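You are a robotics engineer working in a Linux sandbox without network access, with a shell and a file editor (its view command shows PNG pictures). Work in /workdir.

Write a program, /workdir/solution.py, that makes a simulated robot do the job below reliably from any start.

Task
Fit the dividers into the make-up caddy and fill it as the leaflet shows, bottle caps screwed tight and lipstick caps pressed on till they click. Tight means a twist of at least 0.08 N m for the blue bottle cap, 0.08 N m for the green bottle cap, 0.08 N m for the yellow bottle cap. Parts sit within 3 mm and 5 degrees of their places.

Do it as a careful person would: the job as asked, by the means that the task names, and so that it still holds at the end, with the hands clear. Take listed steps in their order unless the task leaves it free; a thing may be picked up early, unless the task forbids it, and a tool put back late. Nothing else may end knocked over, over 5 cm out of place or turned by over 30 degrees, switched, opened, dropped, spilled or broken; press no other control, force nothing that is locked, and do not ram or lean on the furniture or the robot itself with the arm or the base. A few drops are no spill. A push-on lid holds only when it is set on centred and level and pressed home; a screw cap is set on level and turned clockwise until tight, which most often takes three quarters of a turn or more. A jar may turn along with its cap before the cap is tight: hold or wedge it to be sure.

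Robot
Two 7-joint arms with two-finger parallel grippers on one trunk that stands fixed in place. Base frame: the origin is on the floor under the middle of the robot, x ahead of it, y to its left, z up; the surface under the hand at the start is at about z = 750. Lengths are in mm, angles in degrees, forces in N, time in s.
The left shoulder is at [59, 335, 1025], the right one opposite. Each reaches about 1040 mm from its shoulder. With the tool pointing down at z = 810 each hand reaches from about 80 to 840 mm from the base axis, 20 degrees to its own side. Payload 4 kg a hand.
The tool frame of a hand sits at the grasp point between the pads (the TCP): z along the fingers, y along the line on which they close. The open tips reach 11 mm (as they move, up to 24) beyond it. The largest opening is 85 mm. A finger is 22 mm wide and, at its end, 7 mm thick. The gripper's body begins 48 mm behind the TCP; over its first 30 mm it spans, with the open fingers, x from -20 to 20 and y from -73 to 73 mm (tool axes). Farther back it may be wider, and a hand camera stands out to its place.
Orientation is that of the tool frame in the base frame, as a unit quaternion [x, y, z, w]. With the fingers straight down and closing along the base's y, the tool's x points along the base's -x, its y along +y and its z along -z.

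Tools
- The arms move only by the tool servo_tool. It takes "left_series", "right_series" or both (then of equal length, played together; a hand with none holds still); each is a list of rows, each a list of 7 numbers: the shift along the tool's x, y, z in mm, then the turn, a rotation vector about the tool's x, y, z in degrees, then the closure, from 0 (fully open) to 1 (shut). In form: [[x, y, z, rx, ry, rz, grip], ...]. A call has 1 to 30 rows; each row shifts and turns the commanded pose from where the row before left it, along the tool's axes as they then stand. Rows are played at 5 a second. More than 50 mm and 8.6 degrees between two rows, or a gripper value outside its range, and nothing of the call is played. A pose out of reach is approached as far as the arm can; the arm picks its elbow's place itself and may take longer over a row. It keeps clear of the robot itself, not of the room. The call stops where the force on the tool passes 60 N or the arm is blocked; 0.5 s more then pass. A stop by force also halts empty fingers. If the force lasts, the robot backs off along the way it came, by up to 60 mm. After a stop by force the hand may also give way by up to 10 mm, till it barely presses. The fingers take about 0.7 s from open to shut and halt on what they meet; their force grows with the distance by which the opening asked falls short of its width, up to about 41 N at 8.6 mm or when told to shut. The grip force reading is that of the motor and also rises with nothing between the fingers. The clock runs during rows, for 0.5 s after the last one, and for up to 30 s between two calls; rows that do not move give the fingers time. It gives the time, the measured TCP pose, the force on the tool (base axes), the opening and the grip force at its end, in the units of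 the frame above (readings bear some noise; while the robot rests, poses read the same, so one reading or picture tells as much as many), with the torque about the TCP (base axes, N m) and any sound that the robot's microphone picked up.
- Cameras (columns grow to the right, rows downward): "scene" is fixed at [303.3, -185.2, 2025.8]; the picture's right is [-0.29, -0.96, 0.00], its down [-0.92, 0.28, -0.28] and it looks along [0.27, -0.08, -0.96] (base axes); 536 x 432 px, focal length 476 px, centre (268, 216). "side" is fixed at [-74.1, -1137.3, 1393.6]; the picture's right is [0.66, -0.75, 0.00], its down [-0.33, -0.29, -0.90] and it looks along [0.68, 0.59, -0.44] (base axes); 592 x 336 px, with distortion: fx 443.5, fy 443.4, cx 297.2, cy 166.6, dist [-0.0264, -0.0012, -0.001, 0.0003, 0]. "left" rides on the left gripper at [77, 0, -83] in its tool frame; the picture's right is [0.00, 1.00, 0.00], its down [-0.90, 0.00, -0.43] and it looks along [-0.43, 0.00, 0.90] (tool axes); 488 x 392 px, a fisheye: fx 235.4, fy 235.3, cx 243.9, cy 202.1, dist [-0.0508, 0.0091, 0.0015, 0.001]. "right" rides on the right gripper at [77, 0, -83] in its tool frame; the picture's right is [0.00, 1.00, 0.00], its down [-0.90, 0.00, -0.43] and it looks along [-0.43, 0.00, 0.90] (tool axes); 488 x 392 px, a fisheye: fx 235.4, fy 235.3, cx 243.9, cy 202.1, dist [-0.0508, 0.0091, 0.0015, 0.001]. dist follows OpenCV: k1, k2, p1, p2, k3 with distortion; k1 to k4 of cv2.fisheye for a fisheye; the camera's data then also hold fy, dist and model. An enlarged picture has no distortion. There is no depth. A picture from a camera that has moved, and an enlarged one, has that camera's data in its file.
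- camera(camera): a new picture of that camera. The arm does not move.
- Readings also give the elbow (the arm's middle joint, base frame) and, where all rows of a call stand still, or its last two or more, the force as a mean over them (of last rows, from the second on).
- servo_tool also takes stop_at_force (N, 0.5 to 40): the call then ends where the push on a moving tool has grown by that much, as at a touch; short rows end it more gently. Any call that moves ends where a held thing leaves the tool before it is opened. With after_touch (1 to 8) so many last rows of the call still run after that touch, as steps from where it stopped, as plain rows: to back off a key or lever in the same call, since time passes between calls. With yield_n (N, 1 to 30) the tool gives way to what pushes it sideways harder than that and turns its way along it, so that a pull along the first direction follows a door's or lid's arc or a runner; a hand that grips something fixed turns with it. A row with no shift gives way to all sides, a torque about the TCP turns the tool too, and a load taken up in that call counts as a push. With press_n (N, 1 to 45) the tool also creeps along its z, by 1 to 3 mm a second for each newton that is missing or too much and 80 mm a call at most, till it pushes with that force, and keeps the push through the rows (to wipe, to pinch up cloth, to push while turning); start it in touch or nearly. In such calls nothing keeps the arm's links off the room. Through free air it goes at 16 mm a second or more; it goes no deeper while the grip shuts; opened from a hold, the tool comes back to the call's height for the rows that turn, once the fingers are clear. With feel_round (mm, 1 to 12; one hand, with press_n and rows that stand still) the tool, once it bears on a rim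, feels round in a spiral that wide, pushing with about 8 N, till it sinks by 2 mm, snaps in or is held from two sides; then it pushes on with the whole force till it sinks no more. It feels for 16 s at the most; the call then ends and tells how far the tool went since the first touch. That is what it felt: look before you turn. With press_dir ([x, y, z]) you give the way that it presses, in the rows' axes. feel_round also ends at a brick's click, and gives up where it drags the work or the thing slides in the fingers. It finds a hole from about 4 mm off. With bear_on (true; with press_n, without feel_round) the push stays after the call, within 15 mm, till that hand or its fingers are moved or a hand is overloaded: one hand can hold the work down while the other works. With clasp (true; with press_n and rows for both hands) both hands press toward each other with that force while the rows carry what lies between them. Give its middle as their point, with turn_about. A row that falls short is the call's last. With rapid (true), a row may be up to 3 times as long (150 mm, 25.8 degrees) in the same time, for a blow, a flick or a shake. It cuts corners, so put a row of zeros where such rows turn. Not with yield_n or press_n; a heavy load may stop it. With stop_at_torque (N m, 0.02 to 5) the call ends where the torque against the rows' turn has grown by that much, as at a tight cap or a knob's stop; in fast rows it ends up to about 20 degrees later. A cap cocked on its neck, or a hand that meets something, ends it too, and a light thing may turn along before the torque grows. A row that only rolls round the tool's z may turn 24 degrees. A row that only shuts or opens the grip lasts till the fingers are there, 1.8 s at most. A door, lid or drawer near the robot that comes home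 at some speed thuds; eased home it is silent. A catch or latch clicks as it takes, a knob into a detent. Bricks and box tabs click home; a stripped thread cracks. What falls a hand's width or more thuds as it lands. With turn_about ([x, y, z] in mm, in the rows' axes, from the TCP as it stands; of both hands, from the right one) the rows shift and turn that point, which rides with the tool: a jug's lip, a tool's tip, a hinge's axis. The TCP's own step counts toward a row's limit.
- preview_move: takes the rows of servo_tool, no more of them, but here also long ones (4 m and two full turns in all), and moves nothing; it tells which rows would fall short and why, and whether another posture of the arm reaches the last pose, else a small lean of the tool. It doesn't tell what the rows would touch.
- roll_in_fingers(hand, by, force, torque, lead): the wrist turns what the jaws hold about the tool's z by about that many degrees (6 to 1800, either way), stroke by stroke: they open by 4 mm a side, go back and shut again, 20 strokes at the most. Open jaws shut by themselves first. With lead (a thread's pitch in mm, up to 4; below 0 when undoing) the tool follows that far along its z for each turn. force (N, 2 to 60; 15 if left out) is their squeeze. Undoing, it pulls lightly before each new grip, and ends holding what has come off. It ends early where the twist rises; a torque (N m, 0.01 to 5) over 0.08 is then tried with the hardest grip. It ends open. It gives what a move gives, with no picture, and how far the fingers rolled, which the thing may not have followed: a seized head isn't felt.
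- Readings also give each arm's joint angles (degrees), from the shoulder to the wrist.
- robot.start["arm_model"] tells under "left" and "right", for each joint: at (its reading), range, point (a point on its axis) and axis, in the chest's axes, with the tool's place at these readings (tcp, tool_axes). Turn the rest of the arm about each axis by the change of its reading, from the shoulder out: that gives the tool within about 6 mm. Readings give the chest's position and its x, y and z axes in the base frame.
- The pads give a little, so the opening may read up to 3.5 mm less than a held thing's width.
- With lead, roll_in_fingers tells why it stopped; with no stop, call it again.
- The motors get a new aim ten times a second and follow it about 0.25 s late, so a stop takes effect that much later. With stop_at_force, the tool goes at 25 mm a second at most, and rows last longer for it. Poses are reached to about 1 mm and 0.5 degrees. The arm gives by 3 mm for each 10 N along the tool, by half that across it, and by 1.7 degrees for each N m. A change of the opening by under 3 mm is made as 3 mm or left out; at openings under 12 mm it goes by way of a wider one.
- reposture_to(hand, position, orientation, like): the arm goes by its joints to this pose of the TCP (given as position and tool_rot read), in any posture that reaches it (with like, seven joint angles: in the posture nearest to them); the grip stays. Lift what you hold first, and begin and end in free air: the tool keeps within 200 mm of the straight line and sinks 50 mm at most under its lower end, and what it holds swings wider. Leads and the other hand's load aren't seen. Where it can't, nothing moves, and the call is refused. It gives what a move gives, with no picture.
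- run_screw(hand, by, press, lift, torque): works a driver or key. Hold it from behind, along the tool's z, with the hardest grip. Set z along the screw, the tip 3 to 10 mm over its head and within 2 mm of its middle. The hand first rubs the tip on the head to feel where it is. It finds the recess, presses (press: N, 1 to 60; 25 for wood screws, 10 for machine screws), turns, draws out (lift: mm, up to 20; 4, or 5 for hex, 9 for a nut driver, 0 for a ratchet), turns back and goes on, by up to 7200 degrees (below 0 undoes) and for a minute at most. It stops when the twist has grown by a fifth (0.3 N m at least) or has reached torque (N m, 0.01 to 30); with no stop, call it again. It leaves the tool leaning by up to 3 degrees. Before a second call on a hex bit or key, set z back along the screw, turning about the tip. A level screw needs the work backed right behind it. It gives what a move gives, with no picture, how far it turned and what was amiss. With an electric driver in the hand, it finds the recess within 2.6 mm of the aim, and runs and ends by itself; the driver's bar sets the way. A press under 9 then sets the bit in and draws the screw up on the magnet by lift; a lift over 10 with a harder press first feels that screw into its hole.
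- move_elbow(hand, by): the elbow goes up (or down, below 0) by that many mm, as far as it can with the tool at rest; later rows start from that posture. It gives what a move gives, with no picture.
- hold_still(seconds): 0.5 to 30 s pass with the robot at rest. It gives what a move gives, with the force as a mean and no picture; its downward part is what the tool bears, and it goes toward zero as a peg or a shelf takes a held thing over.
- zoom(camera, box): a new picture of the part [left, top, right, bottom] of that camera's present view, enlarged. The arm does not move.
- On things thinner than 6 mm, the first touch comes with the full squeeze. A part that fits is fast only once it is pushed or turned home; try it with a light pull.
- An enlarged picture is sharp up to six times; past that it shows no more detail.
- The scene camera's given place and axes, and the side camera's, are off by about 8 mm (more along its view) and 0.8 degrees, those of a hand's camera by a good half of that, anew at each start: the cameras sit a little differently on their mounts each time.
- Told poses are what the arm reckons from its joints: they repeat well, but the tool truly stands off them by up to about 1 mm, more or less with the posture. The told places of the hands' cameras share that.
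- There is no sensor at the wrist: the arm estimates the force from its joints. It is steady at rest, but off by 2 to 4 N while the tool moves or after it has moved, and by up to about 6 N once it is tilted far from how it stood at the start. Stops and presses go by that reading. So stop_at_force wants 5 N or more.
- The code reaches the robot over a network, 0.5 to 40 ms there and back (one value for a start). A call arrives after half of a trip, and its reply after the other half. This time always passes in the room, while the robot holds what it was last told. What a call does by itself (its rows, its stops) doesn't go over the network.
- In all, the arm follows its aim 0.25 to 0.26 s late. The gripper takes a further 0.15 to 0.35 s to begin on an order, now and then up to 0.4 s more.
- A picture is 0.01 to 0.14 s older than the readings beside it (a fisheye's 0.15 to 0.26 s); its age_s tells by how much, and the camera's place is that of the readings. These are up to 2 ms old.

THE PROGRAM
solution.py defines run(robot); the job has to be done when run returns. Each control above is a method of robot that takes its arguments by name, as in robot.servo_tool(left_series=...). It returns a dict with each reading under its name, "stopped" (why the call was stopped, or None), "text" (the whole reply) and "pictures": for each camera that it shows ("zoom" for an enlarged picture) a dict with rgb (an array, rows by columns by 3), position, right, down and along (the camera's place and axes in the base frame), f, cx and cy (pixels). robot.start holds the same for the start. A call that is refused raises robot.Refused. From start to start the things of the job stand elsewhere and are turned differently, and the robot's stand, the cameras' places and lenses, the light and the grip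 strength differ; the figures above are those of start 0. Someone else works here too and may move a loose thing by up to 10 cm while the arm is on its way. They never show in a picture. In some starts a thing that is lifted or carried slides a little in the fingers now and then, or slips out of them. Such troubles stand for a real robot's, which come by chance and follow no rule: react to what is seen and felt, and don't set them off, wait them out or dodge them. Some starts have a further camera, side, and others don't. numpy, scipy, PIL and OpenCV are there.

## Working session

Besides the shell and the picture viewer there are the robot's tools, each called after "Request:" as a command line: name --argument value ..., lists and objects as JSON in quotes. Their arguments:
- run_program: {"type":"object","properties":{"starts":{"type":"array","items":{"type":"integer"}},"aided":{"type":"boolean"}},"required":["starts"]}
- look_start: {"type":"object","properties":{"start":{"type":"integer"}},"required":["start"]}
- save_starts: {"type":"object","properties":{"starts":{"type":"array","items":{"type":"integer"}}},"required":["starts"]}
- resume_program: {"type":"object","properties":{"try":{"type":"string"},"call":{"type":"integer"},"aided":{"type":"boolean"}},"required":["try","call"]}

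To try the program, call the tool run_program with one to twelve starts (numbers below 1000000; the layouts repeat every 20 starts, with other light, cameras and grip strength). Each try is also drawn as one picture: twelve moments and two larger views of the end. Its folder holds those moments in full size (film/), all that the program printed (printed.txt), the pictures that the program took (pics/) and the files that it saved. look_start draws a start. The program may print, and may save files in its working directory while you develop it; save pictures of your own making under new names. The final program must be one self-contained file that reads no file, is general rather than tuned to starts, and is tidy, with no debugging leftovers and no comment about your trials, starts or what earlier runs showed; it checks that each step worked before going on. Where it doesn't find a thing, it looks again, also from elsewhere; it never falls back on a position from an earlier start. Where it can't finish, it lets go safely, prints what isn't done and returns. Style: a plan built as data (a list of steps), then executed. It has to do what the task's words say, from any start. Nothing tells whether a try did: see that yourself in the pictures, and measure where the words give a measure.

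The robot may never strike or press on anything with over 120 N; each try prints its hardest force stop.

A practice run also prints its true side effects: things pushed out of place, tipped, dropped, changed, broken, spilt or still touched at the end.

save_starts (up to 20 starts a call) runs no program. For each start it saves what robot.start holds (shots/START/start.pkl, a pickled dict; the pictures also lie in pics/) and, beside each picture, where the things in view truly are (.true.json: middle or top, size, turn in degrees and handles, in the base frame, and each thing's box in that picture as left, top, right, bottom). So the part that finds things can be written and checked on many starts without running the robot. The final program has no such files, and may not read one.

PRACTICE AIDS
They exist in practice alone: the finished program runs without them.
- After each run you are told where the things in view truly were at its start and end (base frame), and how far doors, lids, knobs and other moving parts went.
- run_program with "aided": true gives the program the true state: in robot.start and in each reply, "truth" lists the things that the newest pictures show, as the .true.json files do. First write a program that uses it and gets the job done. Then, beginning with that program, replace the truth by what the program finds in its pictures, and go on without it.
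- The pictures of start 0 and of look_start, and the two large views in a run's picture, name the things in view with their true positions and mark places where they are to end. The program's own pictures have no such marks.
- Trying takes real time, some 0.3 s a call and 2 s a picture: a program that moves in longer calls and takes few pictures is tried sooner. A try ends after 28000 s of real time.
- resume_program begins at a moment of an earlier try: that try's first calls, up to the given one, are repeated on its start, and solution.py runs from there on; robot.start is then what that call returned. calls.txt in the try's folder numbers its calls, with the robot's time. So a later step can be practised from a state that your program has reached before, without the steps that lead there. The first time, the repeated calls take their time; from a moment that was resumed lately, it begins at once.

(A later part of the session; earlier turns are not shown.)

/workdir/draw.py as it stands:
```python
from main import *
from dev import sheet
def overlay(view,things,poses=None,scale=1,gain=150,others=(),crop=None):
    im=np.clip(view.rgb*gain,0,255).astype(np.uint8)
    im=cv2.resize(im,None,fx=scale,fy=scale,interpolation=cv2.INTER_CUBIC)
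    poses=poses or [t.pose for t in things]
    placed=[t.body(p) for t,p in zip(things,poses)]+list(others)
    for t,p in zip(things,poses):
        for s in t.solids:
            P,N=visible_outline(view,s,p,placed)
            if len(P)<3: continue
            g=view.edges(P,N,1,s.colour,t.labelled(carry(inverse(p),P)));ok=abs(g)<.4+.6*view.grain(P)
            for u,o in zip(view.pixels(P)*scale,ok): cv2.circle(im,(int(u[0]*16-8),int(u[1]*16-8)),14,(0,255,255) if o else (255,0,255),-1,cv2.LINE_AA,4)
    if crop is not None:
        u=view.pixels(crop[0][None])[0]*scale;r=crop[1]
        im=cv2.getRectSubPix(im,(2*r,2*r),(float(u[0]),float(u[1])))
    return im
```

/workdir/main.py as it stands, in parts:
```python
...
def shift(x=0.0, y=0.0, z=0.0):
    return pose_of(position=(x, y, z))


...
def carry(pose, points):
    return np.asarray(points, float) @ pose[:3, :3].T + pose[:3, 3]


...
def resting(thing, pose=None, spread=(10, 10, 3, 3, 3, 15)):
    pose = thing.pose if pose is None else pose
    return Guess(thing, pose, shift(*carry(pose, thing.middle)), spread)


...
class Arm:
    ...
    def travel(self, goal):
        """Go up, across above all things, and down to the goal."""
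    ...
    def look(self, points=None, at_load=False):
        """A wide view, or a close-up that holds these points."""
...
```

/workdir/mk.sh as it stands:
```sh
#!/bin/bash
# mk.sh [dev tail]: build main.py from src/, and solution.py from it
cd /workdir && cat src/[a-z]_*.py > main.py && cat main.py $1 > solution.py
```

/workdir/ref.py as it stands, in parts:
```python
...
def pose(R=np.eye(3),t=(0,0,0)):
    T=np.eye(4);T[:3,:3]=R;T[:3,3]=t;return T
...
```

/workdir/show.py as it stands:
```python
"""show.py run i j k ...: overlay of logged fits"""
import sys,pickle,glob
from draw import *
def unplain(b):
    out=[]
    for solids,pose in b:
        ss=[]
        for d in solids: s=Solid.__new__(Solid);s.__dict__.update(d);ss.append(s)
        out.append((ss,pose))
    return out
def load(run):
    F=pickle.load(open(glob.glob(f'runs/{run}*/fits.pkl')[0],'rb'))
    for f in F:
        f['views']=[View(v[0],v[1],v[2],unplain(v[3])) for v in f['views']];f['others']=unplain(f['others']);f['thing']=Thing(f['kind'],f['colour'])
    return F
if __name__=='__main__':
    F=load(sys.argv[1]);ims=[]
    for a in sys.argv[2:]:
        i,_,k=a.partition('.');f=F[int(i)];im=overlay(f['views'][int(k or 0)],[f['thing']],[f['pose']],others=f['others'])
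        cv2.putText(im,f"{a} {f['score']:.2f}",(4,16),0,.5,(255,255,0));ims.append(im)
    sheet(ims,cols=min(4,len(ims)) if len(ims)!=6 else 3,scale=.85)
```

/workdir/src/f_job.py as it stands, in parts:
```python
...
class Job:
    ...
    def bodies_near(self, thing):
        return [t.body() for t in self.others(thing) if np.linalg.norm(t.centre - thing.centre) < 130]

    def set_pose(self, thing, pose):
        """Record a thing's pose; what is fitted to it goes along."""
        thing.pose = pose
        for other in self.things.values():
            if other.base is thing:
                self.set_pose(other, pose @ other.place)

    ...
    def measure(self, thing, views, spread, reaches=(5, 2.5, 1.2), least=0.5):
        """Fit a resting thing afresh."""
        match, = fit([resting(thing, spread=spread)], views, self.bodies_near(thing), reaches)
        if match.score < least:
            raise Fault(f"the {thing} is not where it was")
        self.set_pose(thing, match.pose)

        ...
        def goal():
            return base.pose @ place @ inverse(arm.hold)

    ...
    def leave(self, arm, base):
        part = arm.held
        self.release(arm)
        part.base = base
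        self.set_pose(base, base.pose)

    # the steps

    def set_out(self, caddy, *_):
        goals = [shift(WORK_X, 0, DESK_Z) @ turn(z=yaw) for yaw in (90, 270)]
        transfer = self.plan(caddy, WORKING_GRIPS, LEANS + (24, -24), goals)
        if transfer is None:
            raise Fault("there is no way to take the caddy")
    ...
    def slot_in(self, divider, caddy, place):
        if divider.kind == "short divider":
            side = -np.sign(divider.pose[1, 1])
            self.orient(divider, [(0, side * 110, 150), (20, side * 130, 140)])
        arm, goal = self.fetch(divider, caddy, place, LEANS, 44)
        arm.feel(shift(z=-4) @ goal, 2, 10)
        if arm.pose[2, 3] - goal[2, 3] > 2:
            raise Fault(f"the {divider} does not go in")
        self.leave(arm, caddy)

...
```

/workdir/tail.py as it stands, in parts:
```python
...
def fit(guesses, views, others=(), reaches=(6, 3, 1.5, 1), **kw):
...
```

```bash
cd /workdir && python3 - <<'E'
s=open('src/f_job.py').read()
s=s.replace("if arm.pose[2, 3] - goal[2, 3] > 2:","if arm.pose[2, 3] - goal[2, 3] > 12:")
s=s.replace('''        part.base = base
        self.set_pose(base, base.pose)
''','''        part.base = base
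        self.set_pose(base, base.pose)
        views = [arm.look(carry(self.caddy.pose, self.caddy.corners))]
        views.append(arm.look(carry(part.pose, part.corners)))
        arm.travel(shift(*arm.pose[:2, 1] * 60 - arm.pose[:2, 0] * 40) @ arm.pose)
        views.append(arm.look(carry(part.pose, part.corners)))
        self.measure(self.caddy, views, (3, 3, 0.3, 0.1, 0.1, 3), (3, 1.5, 1))
        match, = fit([resting(part, spread=(3, 3, 3, 2, 2, 5))], views[1:], self.bodies_near(part), (4, 2, 1))
''')
open('src/f_job.py','w').write(s)
E
./mk.sh tail.py
```

```text
(no output)
```

Request:
run_program --starts '[0]' --aided true

```text
start 0: the program ran to its end; ended at 216 s after 126 calls; force stops 0; side effects: caddy short0 is still touched; picture: runs/014_start0/film.png
truly, at the start (base frame, mm): cream make-up caddy middle [613.0, -8.0, 775.0], turned 97.0 degrees; long pink divider middle [756.0, 247.0, 780.0], turned -93.0 degrees; short pink divider middle [754.0, 199.0, 780.0], turned -93.0 degrees; short pink divider middle [752.0, 151.0, 780.0], turned -93.0 degrees; red lipstick middle [545.0, 282.0, 791.0], turned -18.0 degrees; orange lipstick middle [620.0, 112.0, 791.0], turned -112.0 degrees; purple lipstick middle [780.0, -51.0, 791.0], turned -65.0 degrees; blue lotion bottle middle [786.0, -302.0, 792.0], turned 108.0 degrees; green lotion bottle middle [547.0, -312.0, 792.0], turned -108.0 degrees; yellow lotion bottle middle [694.0, -87.0, 792.0], turned -90.0 degrees; red lipstick cap middle [693.0, -371.0, 773.0], turned 135.0 degrees; orange lipstick cap middle [647.0, -211.0, 773.0], turned -115.0 degrees; purple lipstick cap middle [559.0, -380.0, 773.0], turned 82.0 degrees; blue bottle cap middle [709.0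, -155.0, 766.0], turned -21.0 degrees; green bottle cap middle [584.0, 189.0, 766.0], turned -168.0 degrees; yellow bottle cap middle [753.0, -211.0, 766.0], turned 115.0 degrees
truly, at the end (base frame, mm): cream make-up caddy middle [365.0, 1.0, 769.0], turned 90.0 degrees; long pink divider middle [370.0, 1.0, 776.0], turned -180.0 degrees; short pink divider middle [367.0, 22.0, 805.0], turned 90.0 degrees; short pink divider middle [365.0, -21.0, 776.0], turned 90.0 degrees; red lipstick middle [545.0, 282.0, 791.0], turned -18.0 degrees; orange lipstick middle [620.0, 112.0, 791.0], turned -112.0 degrees; purple lipstick middle [780.0, -51.0, 791.0], turned -65.0 degrees; blue lotion bottle middle [786.0, -302.0, 792.0], turned 108.0 degrees; green lotion bottle middle [547.0, -312.0, 792.0], turned -108.0 degrees; yellow lotion bottle middle [694.0, -87.0, 792.0], turned -90.0 degrees; red lipstick cap middle [693.0, -371.0, 773.0], turned 135.0 degrees; orange lipstick cap middle [647.0, -211.0, 773.0], turned -115.0 degrees; purple lipstick cap middle [559.0, -380.0, 773.0], turned 82.0 degrees; blue bottle cap middle [709.0, -155.0, 766.0], turned -21.0 degrees; green bottle cap middle [584.0, 189.0, 766.0], turned -168.0 degrees; yellow bottle cap middle [753.0, -211.0, 766.0], turned 115.0 degrees
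Traceback (most recent call last):
  File "solution.py", line 1198, in run
    try: _run(Spy(robot))
         ~~~~^^^^^^^^^^^^
  File "solution.py", line 1143, in run
    getattr(job, step.action)(job.things[step.part], job.things.get(step.base), step.place)
    ~~~~~~~~~~~~~~~~~~~~~~~~~^^^^^^^^^^^^^^^^^^^^^^^^^^^^^^^^^^^^^^^^^^^^^^^^^^^^^^^^^^^^^^
  File "solution.py", line 1187, in g
    o = f(s, *a, **k)
  File "solution.py", line 1117, in slot_in
    raise Fault(f"the {divider} does not go in")
<run_path>.Fault: the pink short divider does not go in
```

```bash
cd /workdir && grep -v '^ *File\|^    ' runs/014_start0/log.txt | sed -n '/^\[6[5-9]/,$p' | grep 'fit\|stop\|plan ->' | cut -c1-200;  grep -v '^ *File\|^    ' runs/014_start0/log.txt | tail -8 | cut -c1-200;  python3 show.py 014 8 8.1 9 12 15.1 19 20 21
```

```text
[67] fit 5 pink long divider views 1 score 1.0 moved [0.9 0.1 0.3] [-0.1 -0.9  0.3] at [369.4  -0.5 819.3] err [-0.6 -0.5 -0.7] tilt 1
[68] fit 6 cream caddy views 2 score 0.94 moved [-0.1  0.3  0.2] [-0.1 -0.  -0. ] at [364.4   0.7 769.4] err [-0.6 -0.3  0.4] tilt 0
[70]    l 23 {'stop_at_force': 10} t 130.9 [369.3   3.4 800.9] F [-0.6 -0.4  7.7] Mz -0.17 w 4.0 37.3 j7 30.4 
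[78] fit 7 cream caddy views 3 score 0.95 moved [-0.3 -0.1 -0.2] [-0.2  0.   0.1] at [364.1   0.6 769.3] err [-0.9 -0.4  0.3] tilt 0
[78] fit 8 pink long divider views 2 score 0.77 moved [ 0.1  0.5 -0.5] [0.1 0.4 0.2] at [369.2   1.2 775.7] err [-0.8 -0.8 -0.3] tilt 0
[81] fit 9 pink short divider views 1 score 0.93 moved [ 0.5  0.3 -0.1] [-0.1 -0.1  0.4] at [751.3 151.1 779.9] err [-0.7  0.1 -0.1] tilt 0
[81]   plan -> ('left', 'lean', 8, 'twist', 12, -129)
[84] fit 10 pink short divider views 1 score 0.88 moved [1.3 0.  0. ] [ 0.  0. -0.] at [752.7 151.2 780. ] err [ 0.7  0.2 -0. ] tilt 0
[86]    l 6 {'stop_at_force': 10} t 150.3 [763.5 150.2 805.1] F [ 1.8 -0.2 -1.5] Mz -0.08 w 15.8 0.1 j7 -14.9 
[91] fit 11 cream caddy views 1 score 0.94 moved [-0.1  0.  -0.1] [-0. -0. -0.] at [364.    0.7 769.1] err [-1.  -0.3  0.1] tilt 0
[94] fit 12 pink short divider views 1 score 0.87 moved [-0.5 -0.   0. ] [-0.   0.2 -0. ] at [364.2 -21.6 820. ] err [-1.8  0.4 -0. ] tilt 0
[95] fit 13 cream caddy views 2 score 0.93 moved [ 0.2  0.  -0.1] [-0. -0. -0.] at [364.2   0.7 769. ] err [-0.8 -0.3  0. ] tilt 0
[97]    l 23 {'stop_at_force': 10} t 170.2 [352.  -21.7 801.3] F [-1.1  1.2 11.5] Mz -0.01 w 4.0 37.0 j7 103.2 
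[105] fit 14 cream caddy views 3 score 0.94 moved [-0.1  0.  -0.1] [0. 0. 0.] at [364.2   0.7 768.9] err [-0.8 -0.3 -0.1] tilt 0
[105] fit 15 pink short divider views 2 score 0.52 moved [0.9 0.  1.2] [ 0.4 -0.1  0. ] at [365.1 -21.3 777.2] err [ 0.1 -0.3  1.2] tilt 0
[109] fit 16 pink short divider views 1 score 0.94 moved [ 1.1 -0.7 -0.1] [0.  0.1 0.7] at [754.5 198.9 779.9] err [ 0.5 -0.1 -0.1] tilt 0
[109]   plan -> ('left', 'lean', 8, 'twist', 8, -133)
[113] fit 17 pink short divider views 1 score 0.92 moved [ 0.6  0.  -0. ] [-0.  0. -0.] at [755.1 198.9 779.9] err [ 1.1 -0.1 -0.1] tilt 0
[115]    l 6 {'stop_at_force': 10} t 199.1 [765.6 198.8 805. ] F [ 0.9 -0.9  0. ] Mz -0.14 w 15.8 0.1 j7 -10.3 
[120] fit 18 cream caddy views 1 score 0.93 moved [ 0.1 -0.3  0. ] [ 0. -0.  0.] at [364.2   0.4 769. ] err [-0.8 -0.6 -0. ] tilt 0
[123] fit 19 pink short divider views 1 score 0.68 moved [ 0.7 -0.  -0.4] [-0.1  0.  -0.2] at [363.8  22.7 820.9] err [-2.2 -0.3  0.9] tilt 0
[124] fit 20 cream caddy views 2 score 0.93 moved [0.1 0.4 0. ] [ 0.  0. -0.] at [364.4   0.8 769. ] err [-0.6 -0.2 -0. ] tilt 0
[126]    l 22 {'stop_at_force': 10} t 216.4 [353.9  22.1 830.5] F [ 0.8 -0.2  0.5] Mz -0.06 w 4.0 36.7 j7 106.6 stopped in row 9 (left hand): touch
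[120] fit 18 cream caddy views 1 score 0.93 moved [ 0.1 -0.3  0. ] [ 0. -0.  0.] at [364.2   0.4 769. ] err [-0.8 -0.6 -0. ] tilt 0
[121]    l 9  t 211.9 [353.7  22.8 845.3] F [-0.8 -0.3  0.9] Mz -0.08 w 4.0 36.5 j7 107.0 
[123] fit 19 pink short divider views 1 score 0.68 moved [ 0.7 -0.  -0.4] [-0.1  0.  -0.2] at [363.8  22.7 820.9] err [-2.2 -0.3  0.9] tilt 0
[124] fit 20 cream caddy views 2 score 0.93 moved [0.1 0.4 0. ] [ 0.  0. -0.] at [364.4   0.8 769. ] err [-0.6 -0.2 -0. ] tilt 0
[125]    l 2  t 214.0 [353.9  22.9 839.6] F [1.3 0.4 1.9] Mz 0.05 w 4.0 36.7 j7 107.4 
[126]    l 22 {'stop_at_force': 10} t 216.4 [353.9  22.1 830.5] F [ 0.8 -0.2  0.5] Mz -0.06 w 4.0 36.7 j7 106.6 stopped in row 9 (left hand): touch
[126] Traceback (most recent call last):
<run_path>.Fault: the pink short divider does not go inTraceback (most recent call last):
  File "/workdir/show.py", line 19, in <module>
    i,_,k=a.partition('.');f=F[int(i)];im=overlay(f['views'][int(k or 0)],[f['thing']],[f['pose']],others=f['others'])
                             ~^^^^^^^^
IndexError: list index out of range
```

View /workdir/v/m.png

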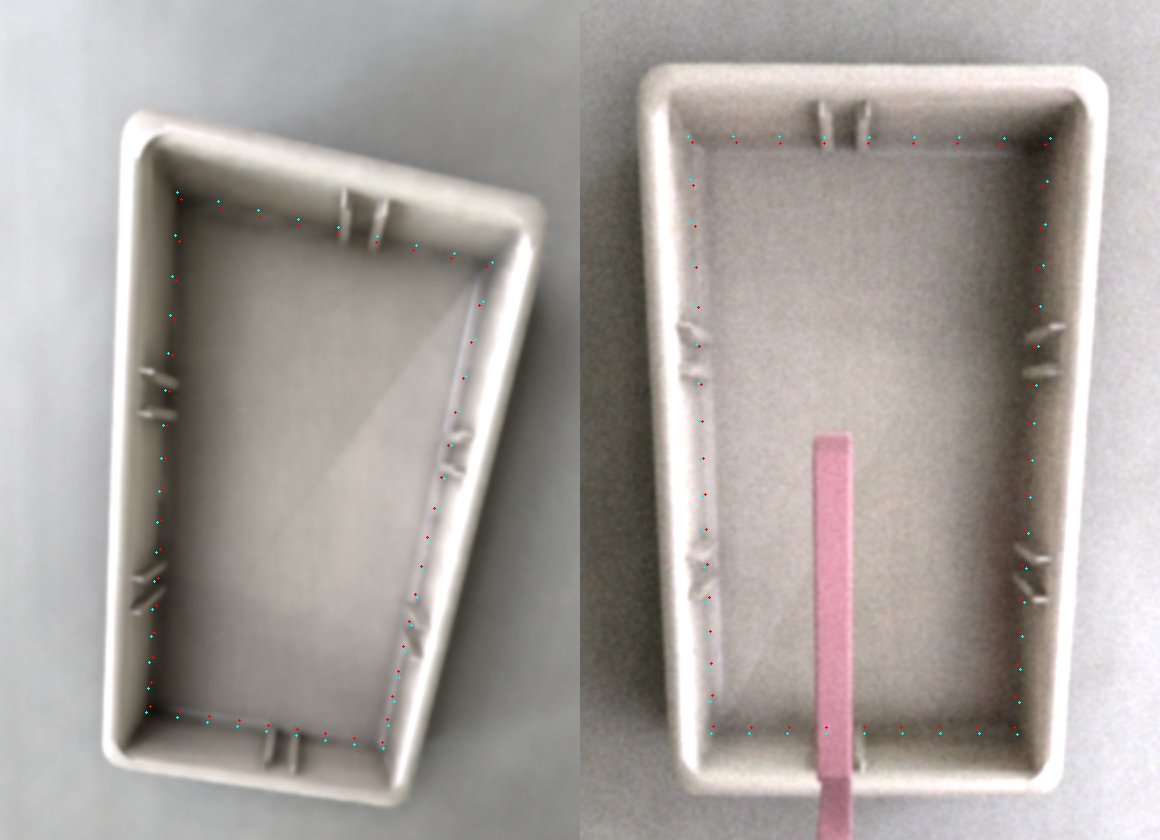

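```bash
cd /workdir && python3 show.py 014 8 8.1 9 12 15.1 17 19 20
```

```text
(no output)
```

View /workdir/v/m.png

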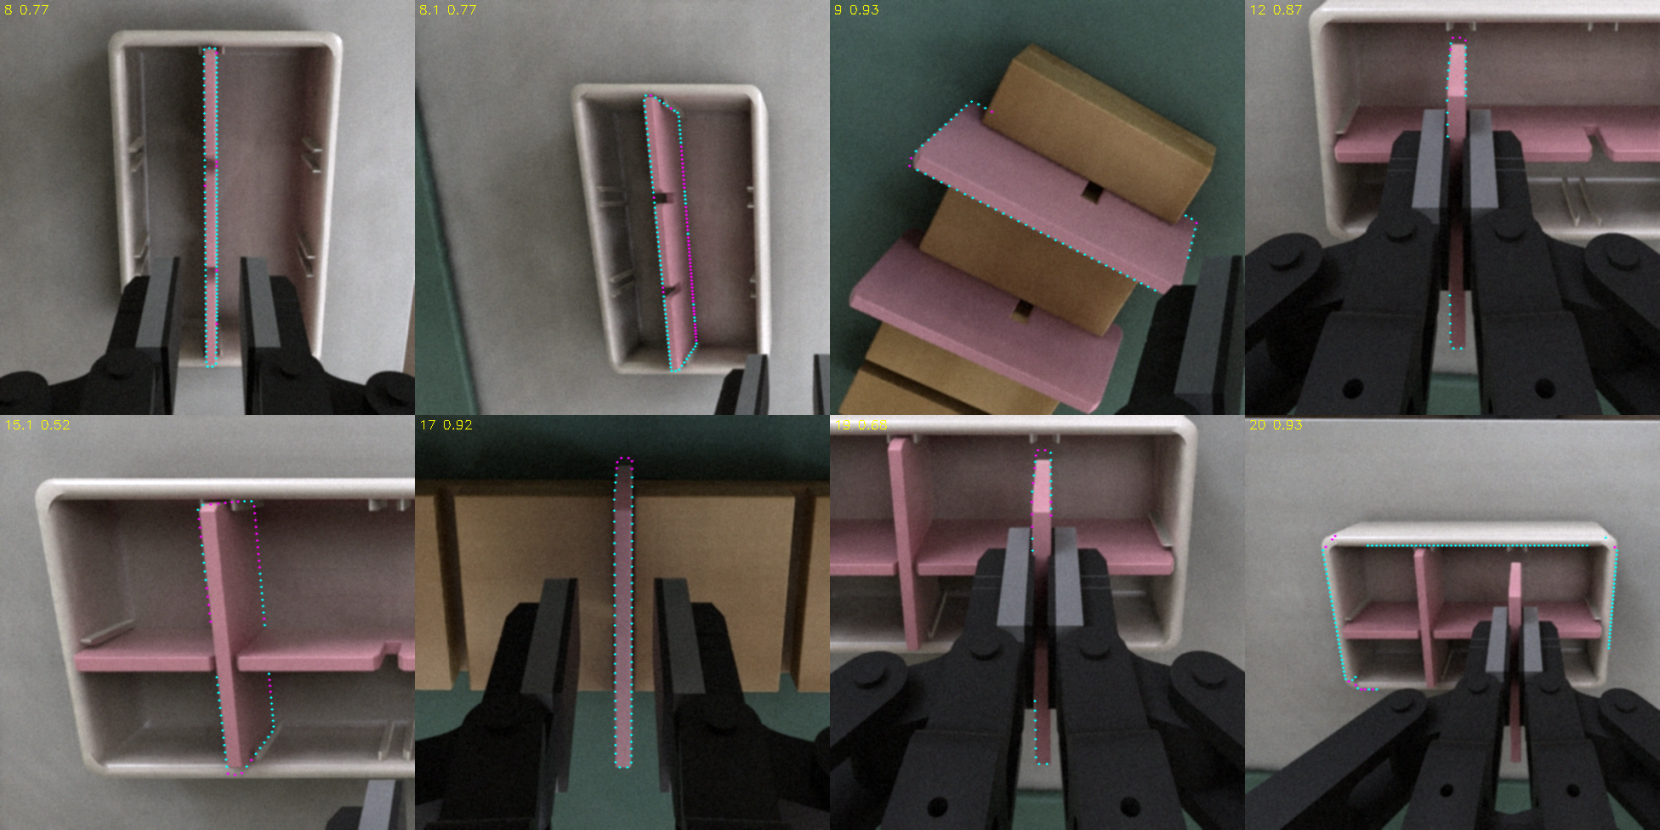

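```bash
cd /workdir && ls && wc -l src/* && cat mk.sh && cat src/a_geometry.py
```

```text
base.py
cal.pkl
cal2.pkl
col.py
dev.py
draw.py
fing.py
main.py
mk.sh
mont.py
pics
ref.py
runs
shots
show.py
solution.py
src
start0
t1.py
t2.py
t3.py
t4.py
t5.py
tail.py
tr.py
v
  241 src/a_geometry.py
  220 src/b_vision.py
  146 src/c_search.py
  165 src/d_arm.py
   76 src/e_grasp.py
  295 src/f_job.py
 1143 total
#!/bin/bash
# mk.sh [dev tail]: build main.py from src/, and solution.py from it
cd /workdir && cat src/[a-z]_*.py > main.py && cat main.py $1 > solution.py
"""Fit out and fill the make-up caddy with a two-armed robot.

The hand cameras are calibrated on the robot's own fingers. Things are found by colour and
measured by fitting their outlines in several pictures. PLAN lists the steps; each is carried
out, checked with the cameras and, if need be, tried again. Units: mm, degrees, N, N m.
"""
import functools
import itertools
from collections import namedtuple

import cv2
import numpy as np
from numpy.lib.stride_tricks import sliding_window_view
from scipy.ndimage import gaussian_filter1d
from scipy.spatial.transform import Rotation

DESK_Z, MAT_Z = 750.0, 756.0
GROOVES = (-48, 0, 48)  # along the rack
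UP = np.array([0.0, 0.0, 1.0])


# ------------------------------------------------------------------ poses (4 x 4 matrices)

def pose_of(rotation=np.eye(3), position=(0, 0, 0)):
    pose = np.eye(4)
    pose[:3, :3], pose[:3, 3] = rotation, position
    return pose


def shift(x=0.0, y=0.0, z=0.0):
    return pose_of(position=(x, y, z))


def turn(x=0.0, y=0.0, z=0.0):
    return pose_of(Rotation.from_rotvec([x, y, z], degrees=True).as_matrix())


def inverse(pose):
    return pose_of(pose[:3, :3].T, -pose[:3, :3].T @ pose[:3, 3])


def carry(pose, points):
    return np.asarray(points, float) @ pose[:3, :3].T + pose[:3, 3]


def rotation_vector(pose):
    return Rotation.from_matrix(pose[:3, :3]).as_rotvec(degrees=True)


def unit(vectors):
    return vectors / (np.linalg.norm(vectors, axis=-1, keepdims=True) + 1e-12)


def heading(vector):
    return np.degrees(np.arctan2(vector[1], vector[0]))


def level(angle):
    return np.array([np.cos(np.radians(angle)), np.sin(np.radians(angle)), 0.0])


def angle_between(a, b):
    return np.degrees(np.arccos(np.clip(unit(a) @ unit(b), -1, 1)))


def wrap(angle, period=360):
    return (angle + period / 2) % period - period / 2


# ------------------------------------------------------------------ shapes

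class Solid:
    """A convex piece of one colour: a block with rounded corners and edges, or a cylinder."""

    FACES = unit(np.array([level(a) for a in range(0, 360, 45)] + [UP, -UP]))
    SPACING = 2.0

    def __init__(self, colour, size, heights, corner=0.0, fillet=0.0, at=(0, 0), clear_above=-np.inf):
        if np.isscalar(size):
            size, corner = (size, size), size / 2
        self.colour, self.clear_above = colour, clear_above
        arc = np.linspace(0, np.pi / 2, 9 if corner else 2)
        bend = np.linspace(0, np.pi / 2, 4 if fillet else 1)
        corner = max(corner, fillet)
        points = []
        for sx, sy, b in itertools.product((1, -1), (1, -1), bend):
            radius, rise = corner - fillet * (1 - np.cos(b)), fillet * (1 - np.sin(b))
            x = at[0] + sx * (size[0] / 2 - corner + radius * np.cos(arc))
            y = at[1] + sy * (size[1] / 2 - corner + radius * np.sin(arc))
            for z in (heights[0] + rise, heights[1] - rise):
                points.append(np.c_[x, y, np.full(len(arc), z)])
        self.points = np.unique(np.vstack(points).round(4), axis=0)
        self.middle = np.array([at[0], at[1], np.mean(heights)])
        self.half, self.corner = np.array([*size, heights[1] - heights[0]]) / 2, corner
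        self.limits = (self.points @ self.FACES.T).max(0)

    def outline(self, eye):
        """Points along the silhouette as seen from eye, and its outward normals there."""
        rays = self.points - eye
        ahead = unit(self.middle - eye)
        across = unit(np.cross(ahead, np.eye(3)[np.argmin(abs(ahead))]))
        flat = rays @ np.c_[across, np.cross(ahead, across)] / np.maximum(rays @ ahead, 1)[:, None]
        ring = self.points[cv2.convexHull(flat.astype(np.float32), returnPoints=False).ravel()]
        sides = np.roll(ring, -1, 0) - ring
        normals = np.cross(sides, unit(ring - eye))
        lengths = np.linalg.norm(normals, axis=1)
        normals = unit(normals) * np.sign(np.sum(normals * (ring - self.middle), 1))[:, None]
        ends = np.cumsum(lengths)
        marks = np.arange(self.SPACING / 2, ends[-1], self.SPACING)
        k = np.searchsorted(ends, marks)
        points = ring[k] + sides[k] * (1 - (ends[k] - marks) / lengths[k])[:, None]
        clear = points[:, 2] > self.clear_above
        return points[clear], normals[k][clear]

    def distance(self, points):
        """Distance of points from the surface, below zero inside."""
        beyond = abs(points - self.middle) - self.half
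        flat = beyond[:, :2] + self.corner
        side = np.linalg.norm(flat.clip(0), axis=1) + flat.max(1).clip(max=0) - self.corner
        both = np.c_[side, beyond[:, 2]]
        return np.linalg.norm(both.clip(0), axis=1) + both.max(1).clip(max=0)


def blocked(solids, pose, eye, points, reach=0.995):
    """Whether the rays from eye meet any of these pieces within reach times the way to the points."""
    if not solids:
        return np.zeros(len(points), bool)
    faces = Solid.FACES @ pose[:3, :3].T
    rate = (faces @ (points - eye).T + 1e-9)[:, None]
    room = np.array([solid.limits for solid in solids]) - faces @ (eye - pose[:3, 3])
    when = room.T[:, :, None] / rate
    enter, leave = np.where(rate < 0, when, 0).max(0), np.where(rate > 0, when, reach).min(0)
    return np.any(enter < leave.clip(max=reach), 0)


class FingerEdges:
    """Straight edges of the open gripper that its camera sees against the desk (tool frame)."""

    colour = "black"
    # from, to, outward, number of samples; the other finger is the mirror image
    EDGES = [((6, 42.66, 11), (-6, 42.66, 11), (0, -1, 0), 10),
             ((-11, 42.66, 5), (-11, 42.66, -24.5), (0, -1, 0), 16),
             ((-11, 43.66, -26.47), (-11, 46.16, -26.47), (0, 0, -1), 4),
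             ((9.82, 44.16, 9.17), (9.82, 47.66, 9.17), (0, 0, 1), 4),
             ((10.01, 8.9, -48.45), (10.01, 16, -48.45), (0, 0, 1), 8),
             ((10.01, 1.98, -50.05), (10.01, 6.72, -48.77), (0, 0, 1), 6)]
    FINE_EDGES = [((11, 44.25, 5), (11, 44.25, -24.5), (0, 1, 0), 12),
                  ((11, 44.96, -26.47), (11, 48.16, -26.47), (0, 0, 1), 4)]

    def __init__(self, fine):
        rows = [np.array([point, np.subtract(b, a), out]) * [1, side, 1]
                for side in (1, -1) for a, b, out, n in self.EDGES + self.FINE_EDGES * fine
                for point in np.linspace(a, b, n)]
        self.points, self.along, self.outward = np.array(rows).transpose(1, 0, 2)

    def outline(self, eye):
        normals = unit(np.cross(self.along, self.points - eye))
        return self.points, normals * np.sign(np.sum(normals * self.outward, 1))[:, None]


def fingertip(opening):
    """How far the fingertips reach beyond the TCP."""
    return np.sqrt(57.49 ** 2 - (37 - (85.4 - opening) / 2) ** 2) - 33


@functools.cache
def hand_solids(opening):
    """The gripper, its camera and the wrist in the tool frame; the camera comes last."""
    tip, inner = fingertip(opening), opening / 2
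    solids = [Solid("black", (40, 76), (-80, -48.5)), Solid("black", 92, (-310, -80)),
              Solid("black", (28, 50), (-125, -80), at=(-44, 0))]
    for side in (1, -1):
        solids += [Solid("black", (22, 7), (tip - 5.5, tip), at=(0, side * (inner + 3.5))),
                   Solid("black", (22, 13), (tip - 37.5, tip - 5.5), at=(0, side * (inner + 6.5))),
                   Solid("black", (36, 30), (tip - 60, tip - 37.5), at=(0, side * (inner + 15))),
                   Solid("black", (40, 34), (-100, tip - 60), at=(0, side * (max(inner, 20) + 17)))]
    return solids + [Solid("black", (62, 46), (-190, -75), at=(76, 0))]


def solids_of(kind, colour):
    """The pieces of a thing. Its origin is the middle of its foot."""
    if kind == "caddy":
        wall = dict(heights=(0, 38), fillet=2, clear_above=35.5)
        return ([Solid(colour, (128, 5), at=(0, y), **wall) for y in (-39.5, 39.5)]
                + [Solid(colour, (5, 74), at=(x, 0), **wall) for x in (-66.5, 66.5)])
    return {"rack": lambda: [Solid(colour, (142, 58), (0, 16), fillet=1)],
            "full rack": lambda: solids_of("rack", colour) + [
                Solid("pink", (4, 73), (6, 42), at=(x, 0)) for x in GROOVES],
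            "long divider": lambda: [Solid(colour, (127, 4), (0, 36), fillet=0.5)],
            "short divider": lambda: [Solid(colour, (73, 4), (0, 36), fillet=0.5)],
            "bottle": lambda: [Solid(colour, (33, 33), (0, 62), corner=4, fillet=4),
                               Solid(colour, 14.5, (62, 73))],
            "bottle cap": lambda: [Solid(colour, 26, (0, 20), fillet=1)],
            "lipstick": lambda: [Solid(colour, 23, (0, 40), fillet=1), Solid("gold", 18, (40, 56)),
                                 Solid(colour, 12.5, (56, 70), fillet=5)],
            "lipstick cap": lambda: [Solid(colour, 23, (0, 35), fillet=1)]}[kind]()


class Thing:
    """A thing of the job and what is known of it."""

    def __init__(self, kind, colour, solids=None):
        self.kind, self.colour = kind, colour
        self.solids = solids or solids_of(kind, colour)
        points = np.vstack([solid.points for solid in self.solids])
        self.size = np.ptp(points, axis=0)
        self.middle = np.array([0, 0, self.size[2] / 2])
        self.corners = np.array(list(itertools.product(*zip(points.min(0), points.max(0)))))
        self.pose = None
        self.base, self.place = None, None  # once it is fitted: to what, and where in that thing's frame

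    def __str__(self):
        return f"{self.colour} {self.kind}"

    @property
    def centre(self):
        return carry(self.pose, self.middle)

    @property
    def tilt(self):
        return angle_between(self.pose[:3, 2], UP)

    def body(self, pose=None):
        return self.solids, self.pose if pose is None else pose

    def labelled(self, local):
        """Which points, in its own frame, lie at the height of its white labels."""
        return (abs(local[:, 2] - 45) < 11) & (self.kind == "bottle")

    def distance(self, local):
        return np.min([solid.distance(local) for solid in self.solids], 0)

    def skin(self):
        """Points all over its surface, in its own frame."""
        axes = [np.linspace(a, b, int((b - a) / 2.5) + 2) for a, b in zip(self.corners[0], self.corners[-1])]
        points = np.stack(np.meshgrid(*axes), -1).reshape(-1, 3)
        return points[abs(self.distance(points) + 1) < 1.5]

    def lowest(self, pose):
        return min(carry(pose, solid.points)[:, 2].min() for solid in self.solids)
```

```bash
cd /workdir && cat src/b_vision.py
```

```text
# ------------------------------------------------------------------ pictures

# hue and saturation, with the desk taken as white
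COLOURS = {"pink": (-9, 0.28), "wood": (30, 0.5), "red": (-2, 0.76), "gold": (39, 0.72),
           "purple": (299, 0.55), "green": (137, 0.35), "yellow": (49, 0.6), "cream": (35, 0.04),
           "mat": (158, 0.22), "blue": (212, 0.51), "orange": (18, 0.74)}
CAMERA_MOUNT = shift(77, 0, -83) @ turn(y=-25.5) @ turn(z=90)


def chroma(hue, saturation):
    """Colour as a point in a plane, where the warm-cool axis of the light counts for less."""
    angle = np.radians(hue - 35)
    return np.stack([0.6 * saturation * np.cos(angle), saturation * np.sin(angle)], -1)


@functools.cache
def colour_table(colour):
    """From 0 to 1: how surely a pixel has that colour, by its shares of red and of green."""
    red, green = (np.mgrid[:200, :200] + 0.5) / 200
    hsv = cv2.cvtColor(np.float32(np.dstack([red, green, (1 - red - green).clip(0)])), cv2.COLOR_RGB2HSV)
    seen = chroma(hsv[..., 0], hsv[..., 1])
    away = {name: np.linalg.norm(seen - chroma(*typical), axis=-1) for name, typical in COLOURS.items()}
    own = away.pop(colour)
    lead = np.min(list(away.values()), 0).clip(max=0.22) - own
    return np.float32(np.clip(0.5 + lead / 0.06, 0, 1))


def likeness(rgb, colour):
    red, green, blue = np.moveaxis(rgb, -1, 0)
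    total = red + green + blue + 1e-4
    like = colour_table(colour)[np.int32(199.9 * red / total), np.int32(199.9 * green / total)]
    return like * np.clip(total / 0.12 - 1.5, 0, 1)


def camera_pose(picture):
    axes = np.array([picture["right"], picture["down"], picture["along"]]).T
    return pose_of(Rotation.from_matrix(axes).as_matrix(), picture["position"])


def pixels_of(lens, points):
    """Where points, given in a camera's frame, appear in its picture."""
    if lens.get("model") != "fisheye":
        flat = points[..., :2] / np.maximum(points[..., 2:], 1e-3)
    else:
        angle = np.arctan2(np.linalg.norm(points[..., :2], axis=-1), points[..., 2]).clip(max=1.5)
        bent = angle * (1 + sum(k * angle ** (2 * i + 2) for i, k in enumerate(lens["dist"])))
        flat = unit(points[..., :2]) * bent[..., None]
    return flat * [lens["f"], lens.get("fy", lens["f"])] + [lens["cx"], lens["cy"]]


class View:
    """A white-balanced picture, its camera's pose and the pieces of the robot that may be in it."""

    def __init__(self, picture, pose, white, hands=()):
        self.lens, self.pose, self.hands = picture, pose, list(hands)
        self.rgb = cv2.GaussianBlur(picture["rgb"].astype(np.float32) / np.float32(white), (0, 0), 0.6)
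        self.eye, self.wide, self.maps = pose[:3, 3], picture.get("model") == "fisheye", {}

    def pixels(self, points):
        return pixels_of(self.lens, carry(inverse(self.pose), points))

    def sample(self, image, points):
        """Values of an image of this view at a two-dimensional array of points in the room."""
        at = (self.pixels(points) - 0.5).clip(-9, 9999).astype(np.float32)
        return cv2.remap(image, at[..., 0], at[..., 1], cv2.INTER_LINEAR, borderMode=cv2.BORDER_REPLICATE)

    def colour_map(self, colour):
        if colour not in self.maps:
            self.maps[colour] = likeness(self.rgb, colour)
        return self.maps[colour]

    def shows(self, points, bodies=()):
        """Which points lie in the picture, with neither the robot nor these bodies in front."""
        at = self.pixels(points)
        seen = np.all((at > 4) & (at < np.array(self.rgb.shape[1::-1]) - 4), 1)
        if self.wide:
            seen &= np.linalg.norm(at - [self.lens["cx"], self.lens["cy"]], axis=1) < self.lens["f"]
        for solids, pose in self.hands + list(bodies):
            seen[seen] = ~blocked(solids, pose, self.eye, points[seen])
        return seen

    def grain(self, points):
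        """The size of a pixel at these points."""
        return np.linalg.norm(points - self.eye, axis=-1) / self.lens["f"]

    def edges(self, points, normals, reach, colour, labelled):
        """How far out along each normal a piece of that colour ends; NaN where no edge is seen.
        Where the piece is labelled, a strong edge between any colours will do."""
        step = 0.5 * self.grain(points).mean()
        margin = 4 if self.wide else 6
        count = max(int(reach / step), 4) + margin
        offsets = np.arange(-count, count + 1) * step
        lines = points[:, None] + offsets[:, None] * normals[:, None]
        beside = np.cross(normals, unit(points - self.eye))[:, None] * step * 2
        spread = (0,) if self.wide else (-1.5, 0, 1.5)
        rgb = np.mean([self.sample(self.rgb, lines + k * beside) for k in spread], 0)
        slope = gaussian_filter1d(rgb, 1.5, axis=1, order=1)[:, margin:-margin]
        smooth = gaussian_filter1d(rgb, 1.5, axis=1)
        if colour == "black":
            strength = slope.mean(2)
        elif colour == "cream":
            strength = -slope.mean(2) * (likeness(smooth, colour)[:, :-2 * margin] > 0.3)
        else:
            like = likeness(smooth, colour)
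            ends = like[:, :-2 * margin] - like[:, 2 * margin:] > 0.4
            strength = np.linalg.norm(slope, axis=2) * np.maximum(ends, 0.25 * labelled[:, None])
        offsets = offsets[margin:-margin]
        best = np.argmax(strength * (1 - 0.5 * (offsets / offsets[-1]) ** 2), 1)
        inner = best.clip(1, len(offsets) - 2)
        before, peak, after = (strength[np.arange(len(best)), inner + k] for k in (-1, 0, 1))
        fine = np.clip(0.5 * (before - after) / np.minimum(before - 2 * peak + after, -1e-9), -1, 1)
        return np.where((peak > 0.007) & (inner == best), offsets[inner] + fine * step, np.nan)


# ------------------------------------------------------------------ fitting outlines

# A thing, its expected pose, and how far (x, y, z in mm, then degrees) it may be off in a frame.
Guess = namedtuple("Guess", "thing pose frame spread")
Match = namedtuple("Match", "pose score")


def resting(thing, pose=None, spread=(10, 10, 3, 3, 3, 15)):
    pose = thing.pose if pose is None else pose
    return Guess(thing, pose, shift(*carry(pose, thing.middle)), spread)


def visible_outline(view, solid, pose, bodies):
    """The part of a piece's silhouette that stands out in a view, in the base frame."""
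    points, normals = solid.outline(carry(inverse(pose), view.eye))
    points, normals = carry(pose, points), normals @ pose[:3, :3].T
    bodies = [([other for other in solids if other is not solid], place) for solids, place in bodies]
    beside = points + normals * 0.8
    keep = view.shows(points, bodies) & view.shows(beside)
    for solids, place in bodies:
        keep &= ~blocked([other for other in solids if other.colour == solid.colour], place, view.eye, beside, 9)
    return points[keep], normals[keep]


def fit(guesses, views, others=(), reaches=(6, 3, 1.5, 1), slack=0.5):
    """Move the guessed things till their outlines lie on the edges in all views.

    Each view but the first may be out of place by about slack. A match's score is the share of
    the outline that an edge confirms."""
    things = 6 * len(guesses)
    spread = np.concatenate([g.spread for g in guesses] + [
        [slack if k else 0.01] * 3 + [0.3] for k in range(len(views))])
    state = np.zeros(len(spread))
    for reach in (*reaches, reaches[-1]):
        parts = state[:things].reshape(-1, 6)
        poses = [g.frame @ shift(*x[:3]) @ turn(*x[3:]) @ inverse(g.frame) @ g.pose for g, x in zip(guesses, parts)]
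        bodies = [g.thing.body(pose) for g, pose in zip(guesses, poses)] + list(others)
        rows, gaps, grains, tally = [np.zeros((0, len(state)))], [[]], [[]], np.zeros((len(guesses), 2))
        for (i, guess), (k, view) in itertools.product(enumerate(guesses), enumerate(views)):
            at = things + 4 * k
            seen = shift(*state[at:at + 3]) @ poses[i]
            around = [(solids, shift(*state[at:at + 3]) @ pose) for solids, pose in bodies]
            axes, pivot = guess.frame[:3, :3], carry(guess.frame, parts[i][:3])
            for solid in guess.thing.solids:
                points, normals = visible_outline(view, solid, seen, around)
                if len(points) < 3:
                    continue
                grain, labelled = view.grain(points), guess.thing.labelled(carry(inverse(seen), points))
                gap = view.edges(points, normals, reach, solid.colour, labelled) - state[at + 3] * grain
                tally[i] += np.sum(abs(gap) < 0.4 + 0.6 * grain), len(gap)
                row = np.zeros((len(gap), len(state)))
                row[:, 6 * i:6 * i + 3] = normals @ axes
                row[:, 6 * i + 3:6 * i + 6] = np.radians(np.cross(points - pivot, normals)) @ axes
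                row[:, at:at + 3], row[:, at + 3] = normals, grain
                found = np.isfinite(gap)
                rows.append(row[found]), gaps.append(gap[found]), grains.append(grain[found])
        rows, gaps, grains = np.vstack(rows), np.concatenate(gaps), np.concatenate(grains)
        noise = np.maximum(0.7 * grains, reach / 4)
        change = np.zeros(len(state))
        for _ in range(5):
            weighted = rows.T / (noise ** 2 + (gaps - rows @ change) ** 2) / 2
            change = np.linalg.solve(weighted @ rows + np.diag(spread ** -2.0), weighted @ gaps - state / spread ** 2)
        state += change
    return [Match(g.frame @ shift(*x[:3]) @ turn(*x[3:]) @ inverse(g.frame) @ g.pose, hits / max(total, 15 * len(views)))
            for g, x, (hits, total) in zip(guesses, state[:things].reshape(-1, 6), tally)]


def calibrate(picture):
    """From a close-up of the open fingers over the desk: the camera's true pose in the tool
    frame with its score, and the desk's colour."""
    white = np.median(picture["rgb"][20:200, 150:340].reshape(-1, 3), 0)
    view = View(picture, CAMERA_MOUNT, white)
    coarse, fine = (Thing("fingers", "black", [FingerEdges(f)]) for f in (False, True))
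    spread, matches = (4, 4, 8, 0.6, 0.6, 0.6), []
    for depth in (0, -8, 8):
        start = CAMERA_MOUNT @ shift(z=depth) @ inverse(CAMERA_MOUNT)
        rough, = fit([Guess(coarse, start, CAMERA_MOUNT, spread)], [view], reaches=(11, 7, 4, 2, 1))
        matches += fit([Guess(fine, rough.pose, CAMERA_MOUNT, spread)], [view], reaches=(0.8, 0.5, 0.3))
    best = max(matches, key=lambda match: match.score)
    return Match(inverse(best.pose) @ CAMERA_MOUNT, best.score), white


def right_way_round(thing, views, others):
    """Of the poses that share a thing's outline, the one whose ribs or slots show; None if unclear."""
    across = np.linspace(-4.5, 4.5, 25)
    if thing.kind == "caddy":
        lines = [[(x, y - 7, z) for y in across] for x in (-62.5, 62.5) for z in (12, 18, 24, 30)]
    elif thing.kind == "short divider":
        lines = [[(x - 5, 0, z) for x in across] for z in (13.5, 15, 16.5)]
    else:
        lines = [[(x + slot, 0, z) for x in across] for slot in (-22, 22) for z in (24, 28, 32)]
    flips = [np.eye(4)] + [turn(z=180)] * (thing.kind != "long divider")
    if thing.tilt > 45:
        flips += [flip @ shift(*thing.middle) @ turn(x=180) @ shift(*-thing.middle) for flip in flips]
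    contrasts = []
    for flip in flips:
        points, seen = carry(thing.pose @ flip, lines), []
        for view in views:
            clear = view.shows(points.reshape(-1, 3), others).reshape(points.shape[:2]).all(1)
            light = np.log(view.sample(view.rgb, points)[..., 0] + 0.05)
            seen += list((light - np.linspace(light[:, 0], light[:, -1], len(across)).T).std(1)[clear])
        contrasts.append(np.mean(seen) if seen else np.nan)
    ranked = np.sort([0.01] + contrasts)
    return thing.pose @ flips[np.argmax(contrasts)] if ranked[-1] > 1.6 * ranked[-2] else None
```

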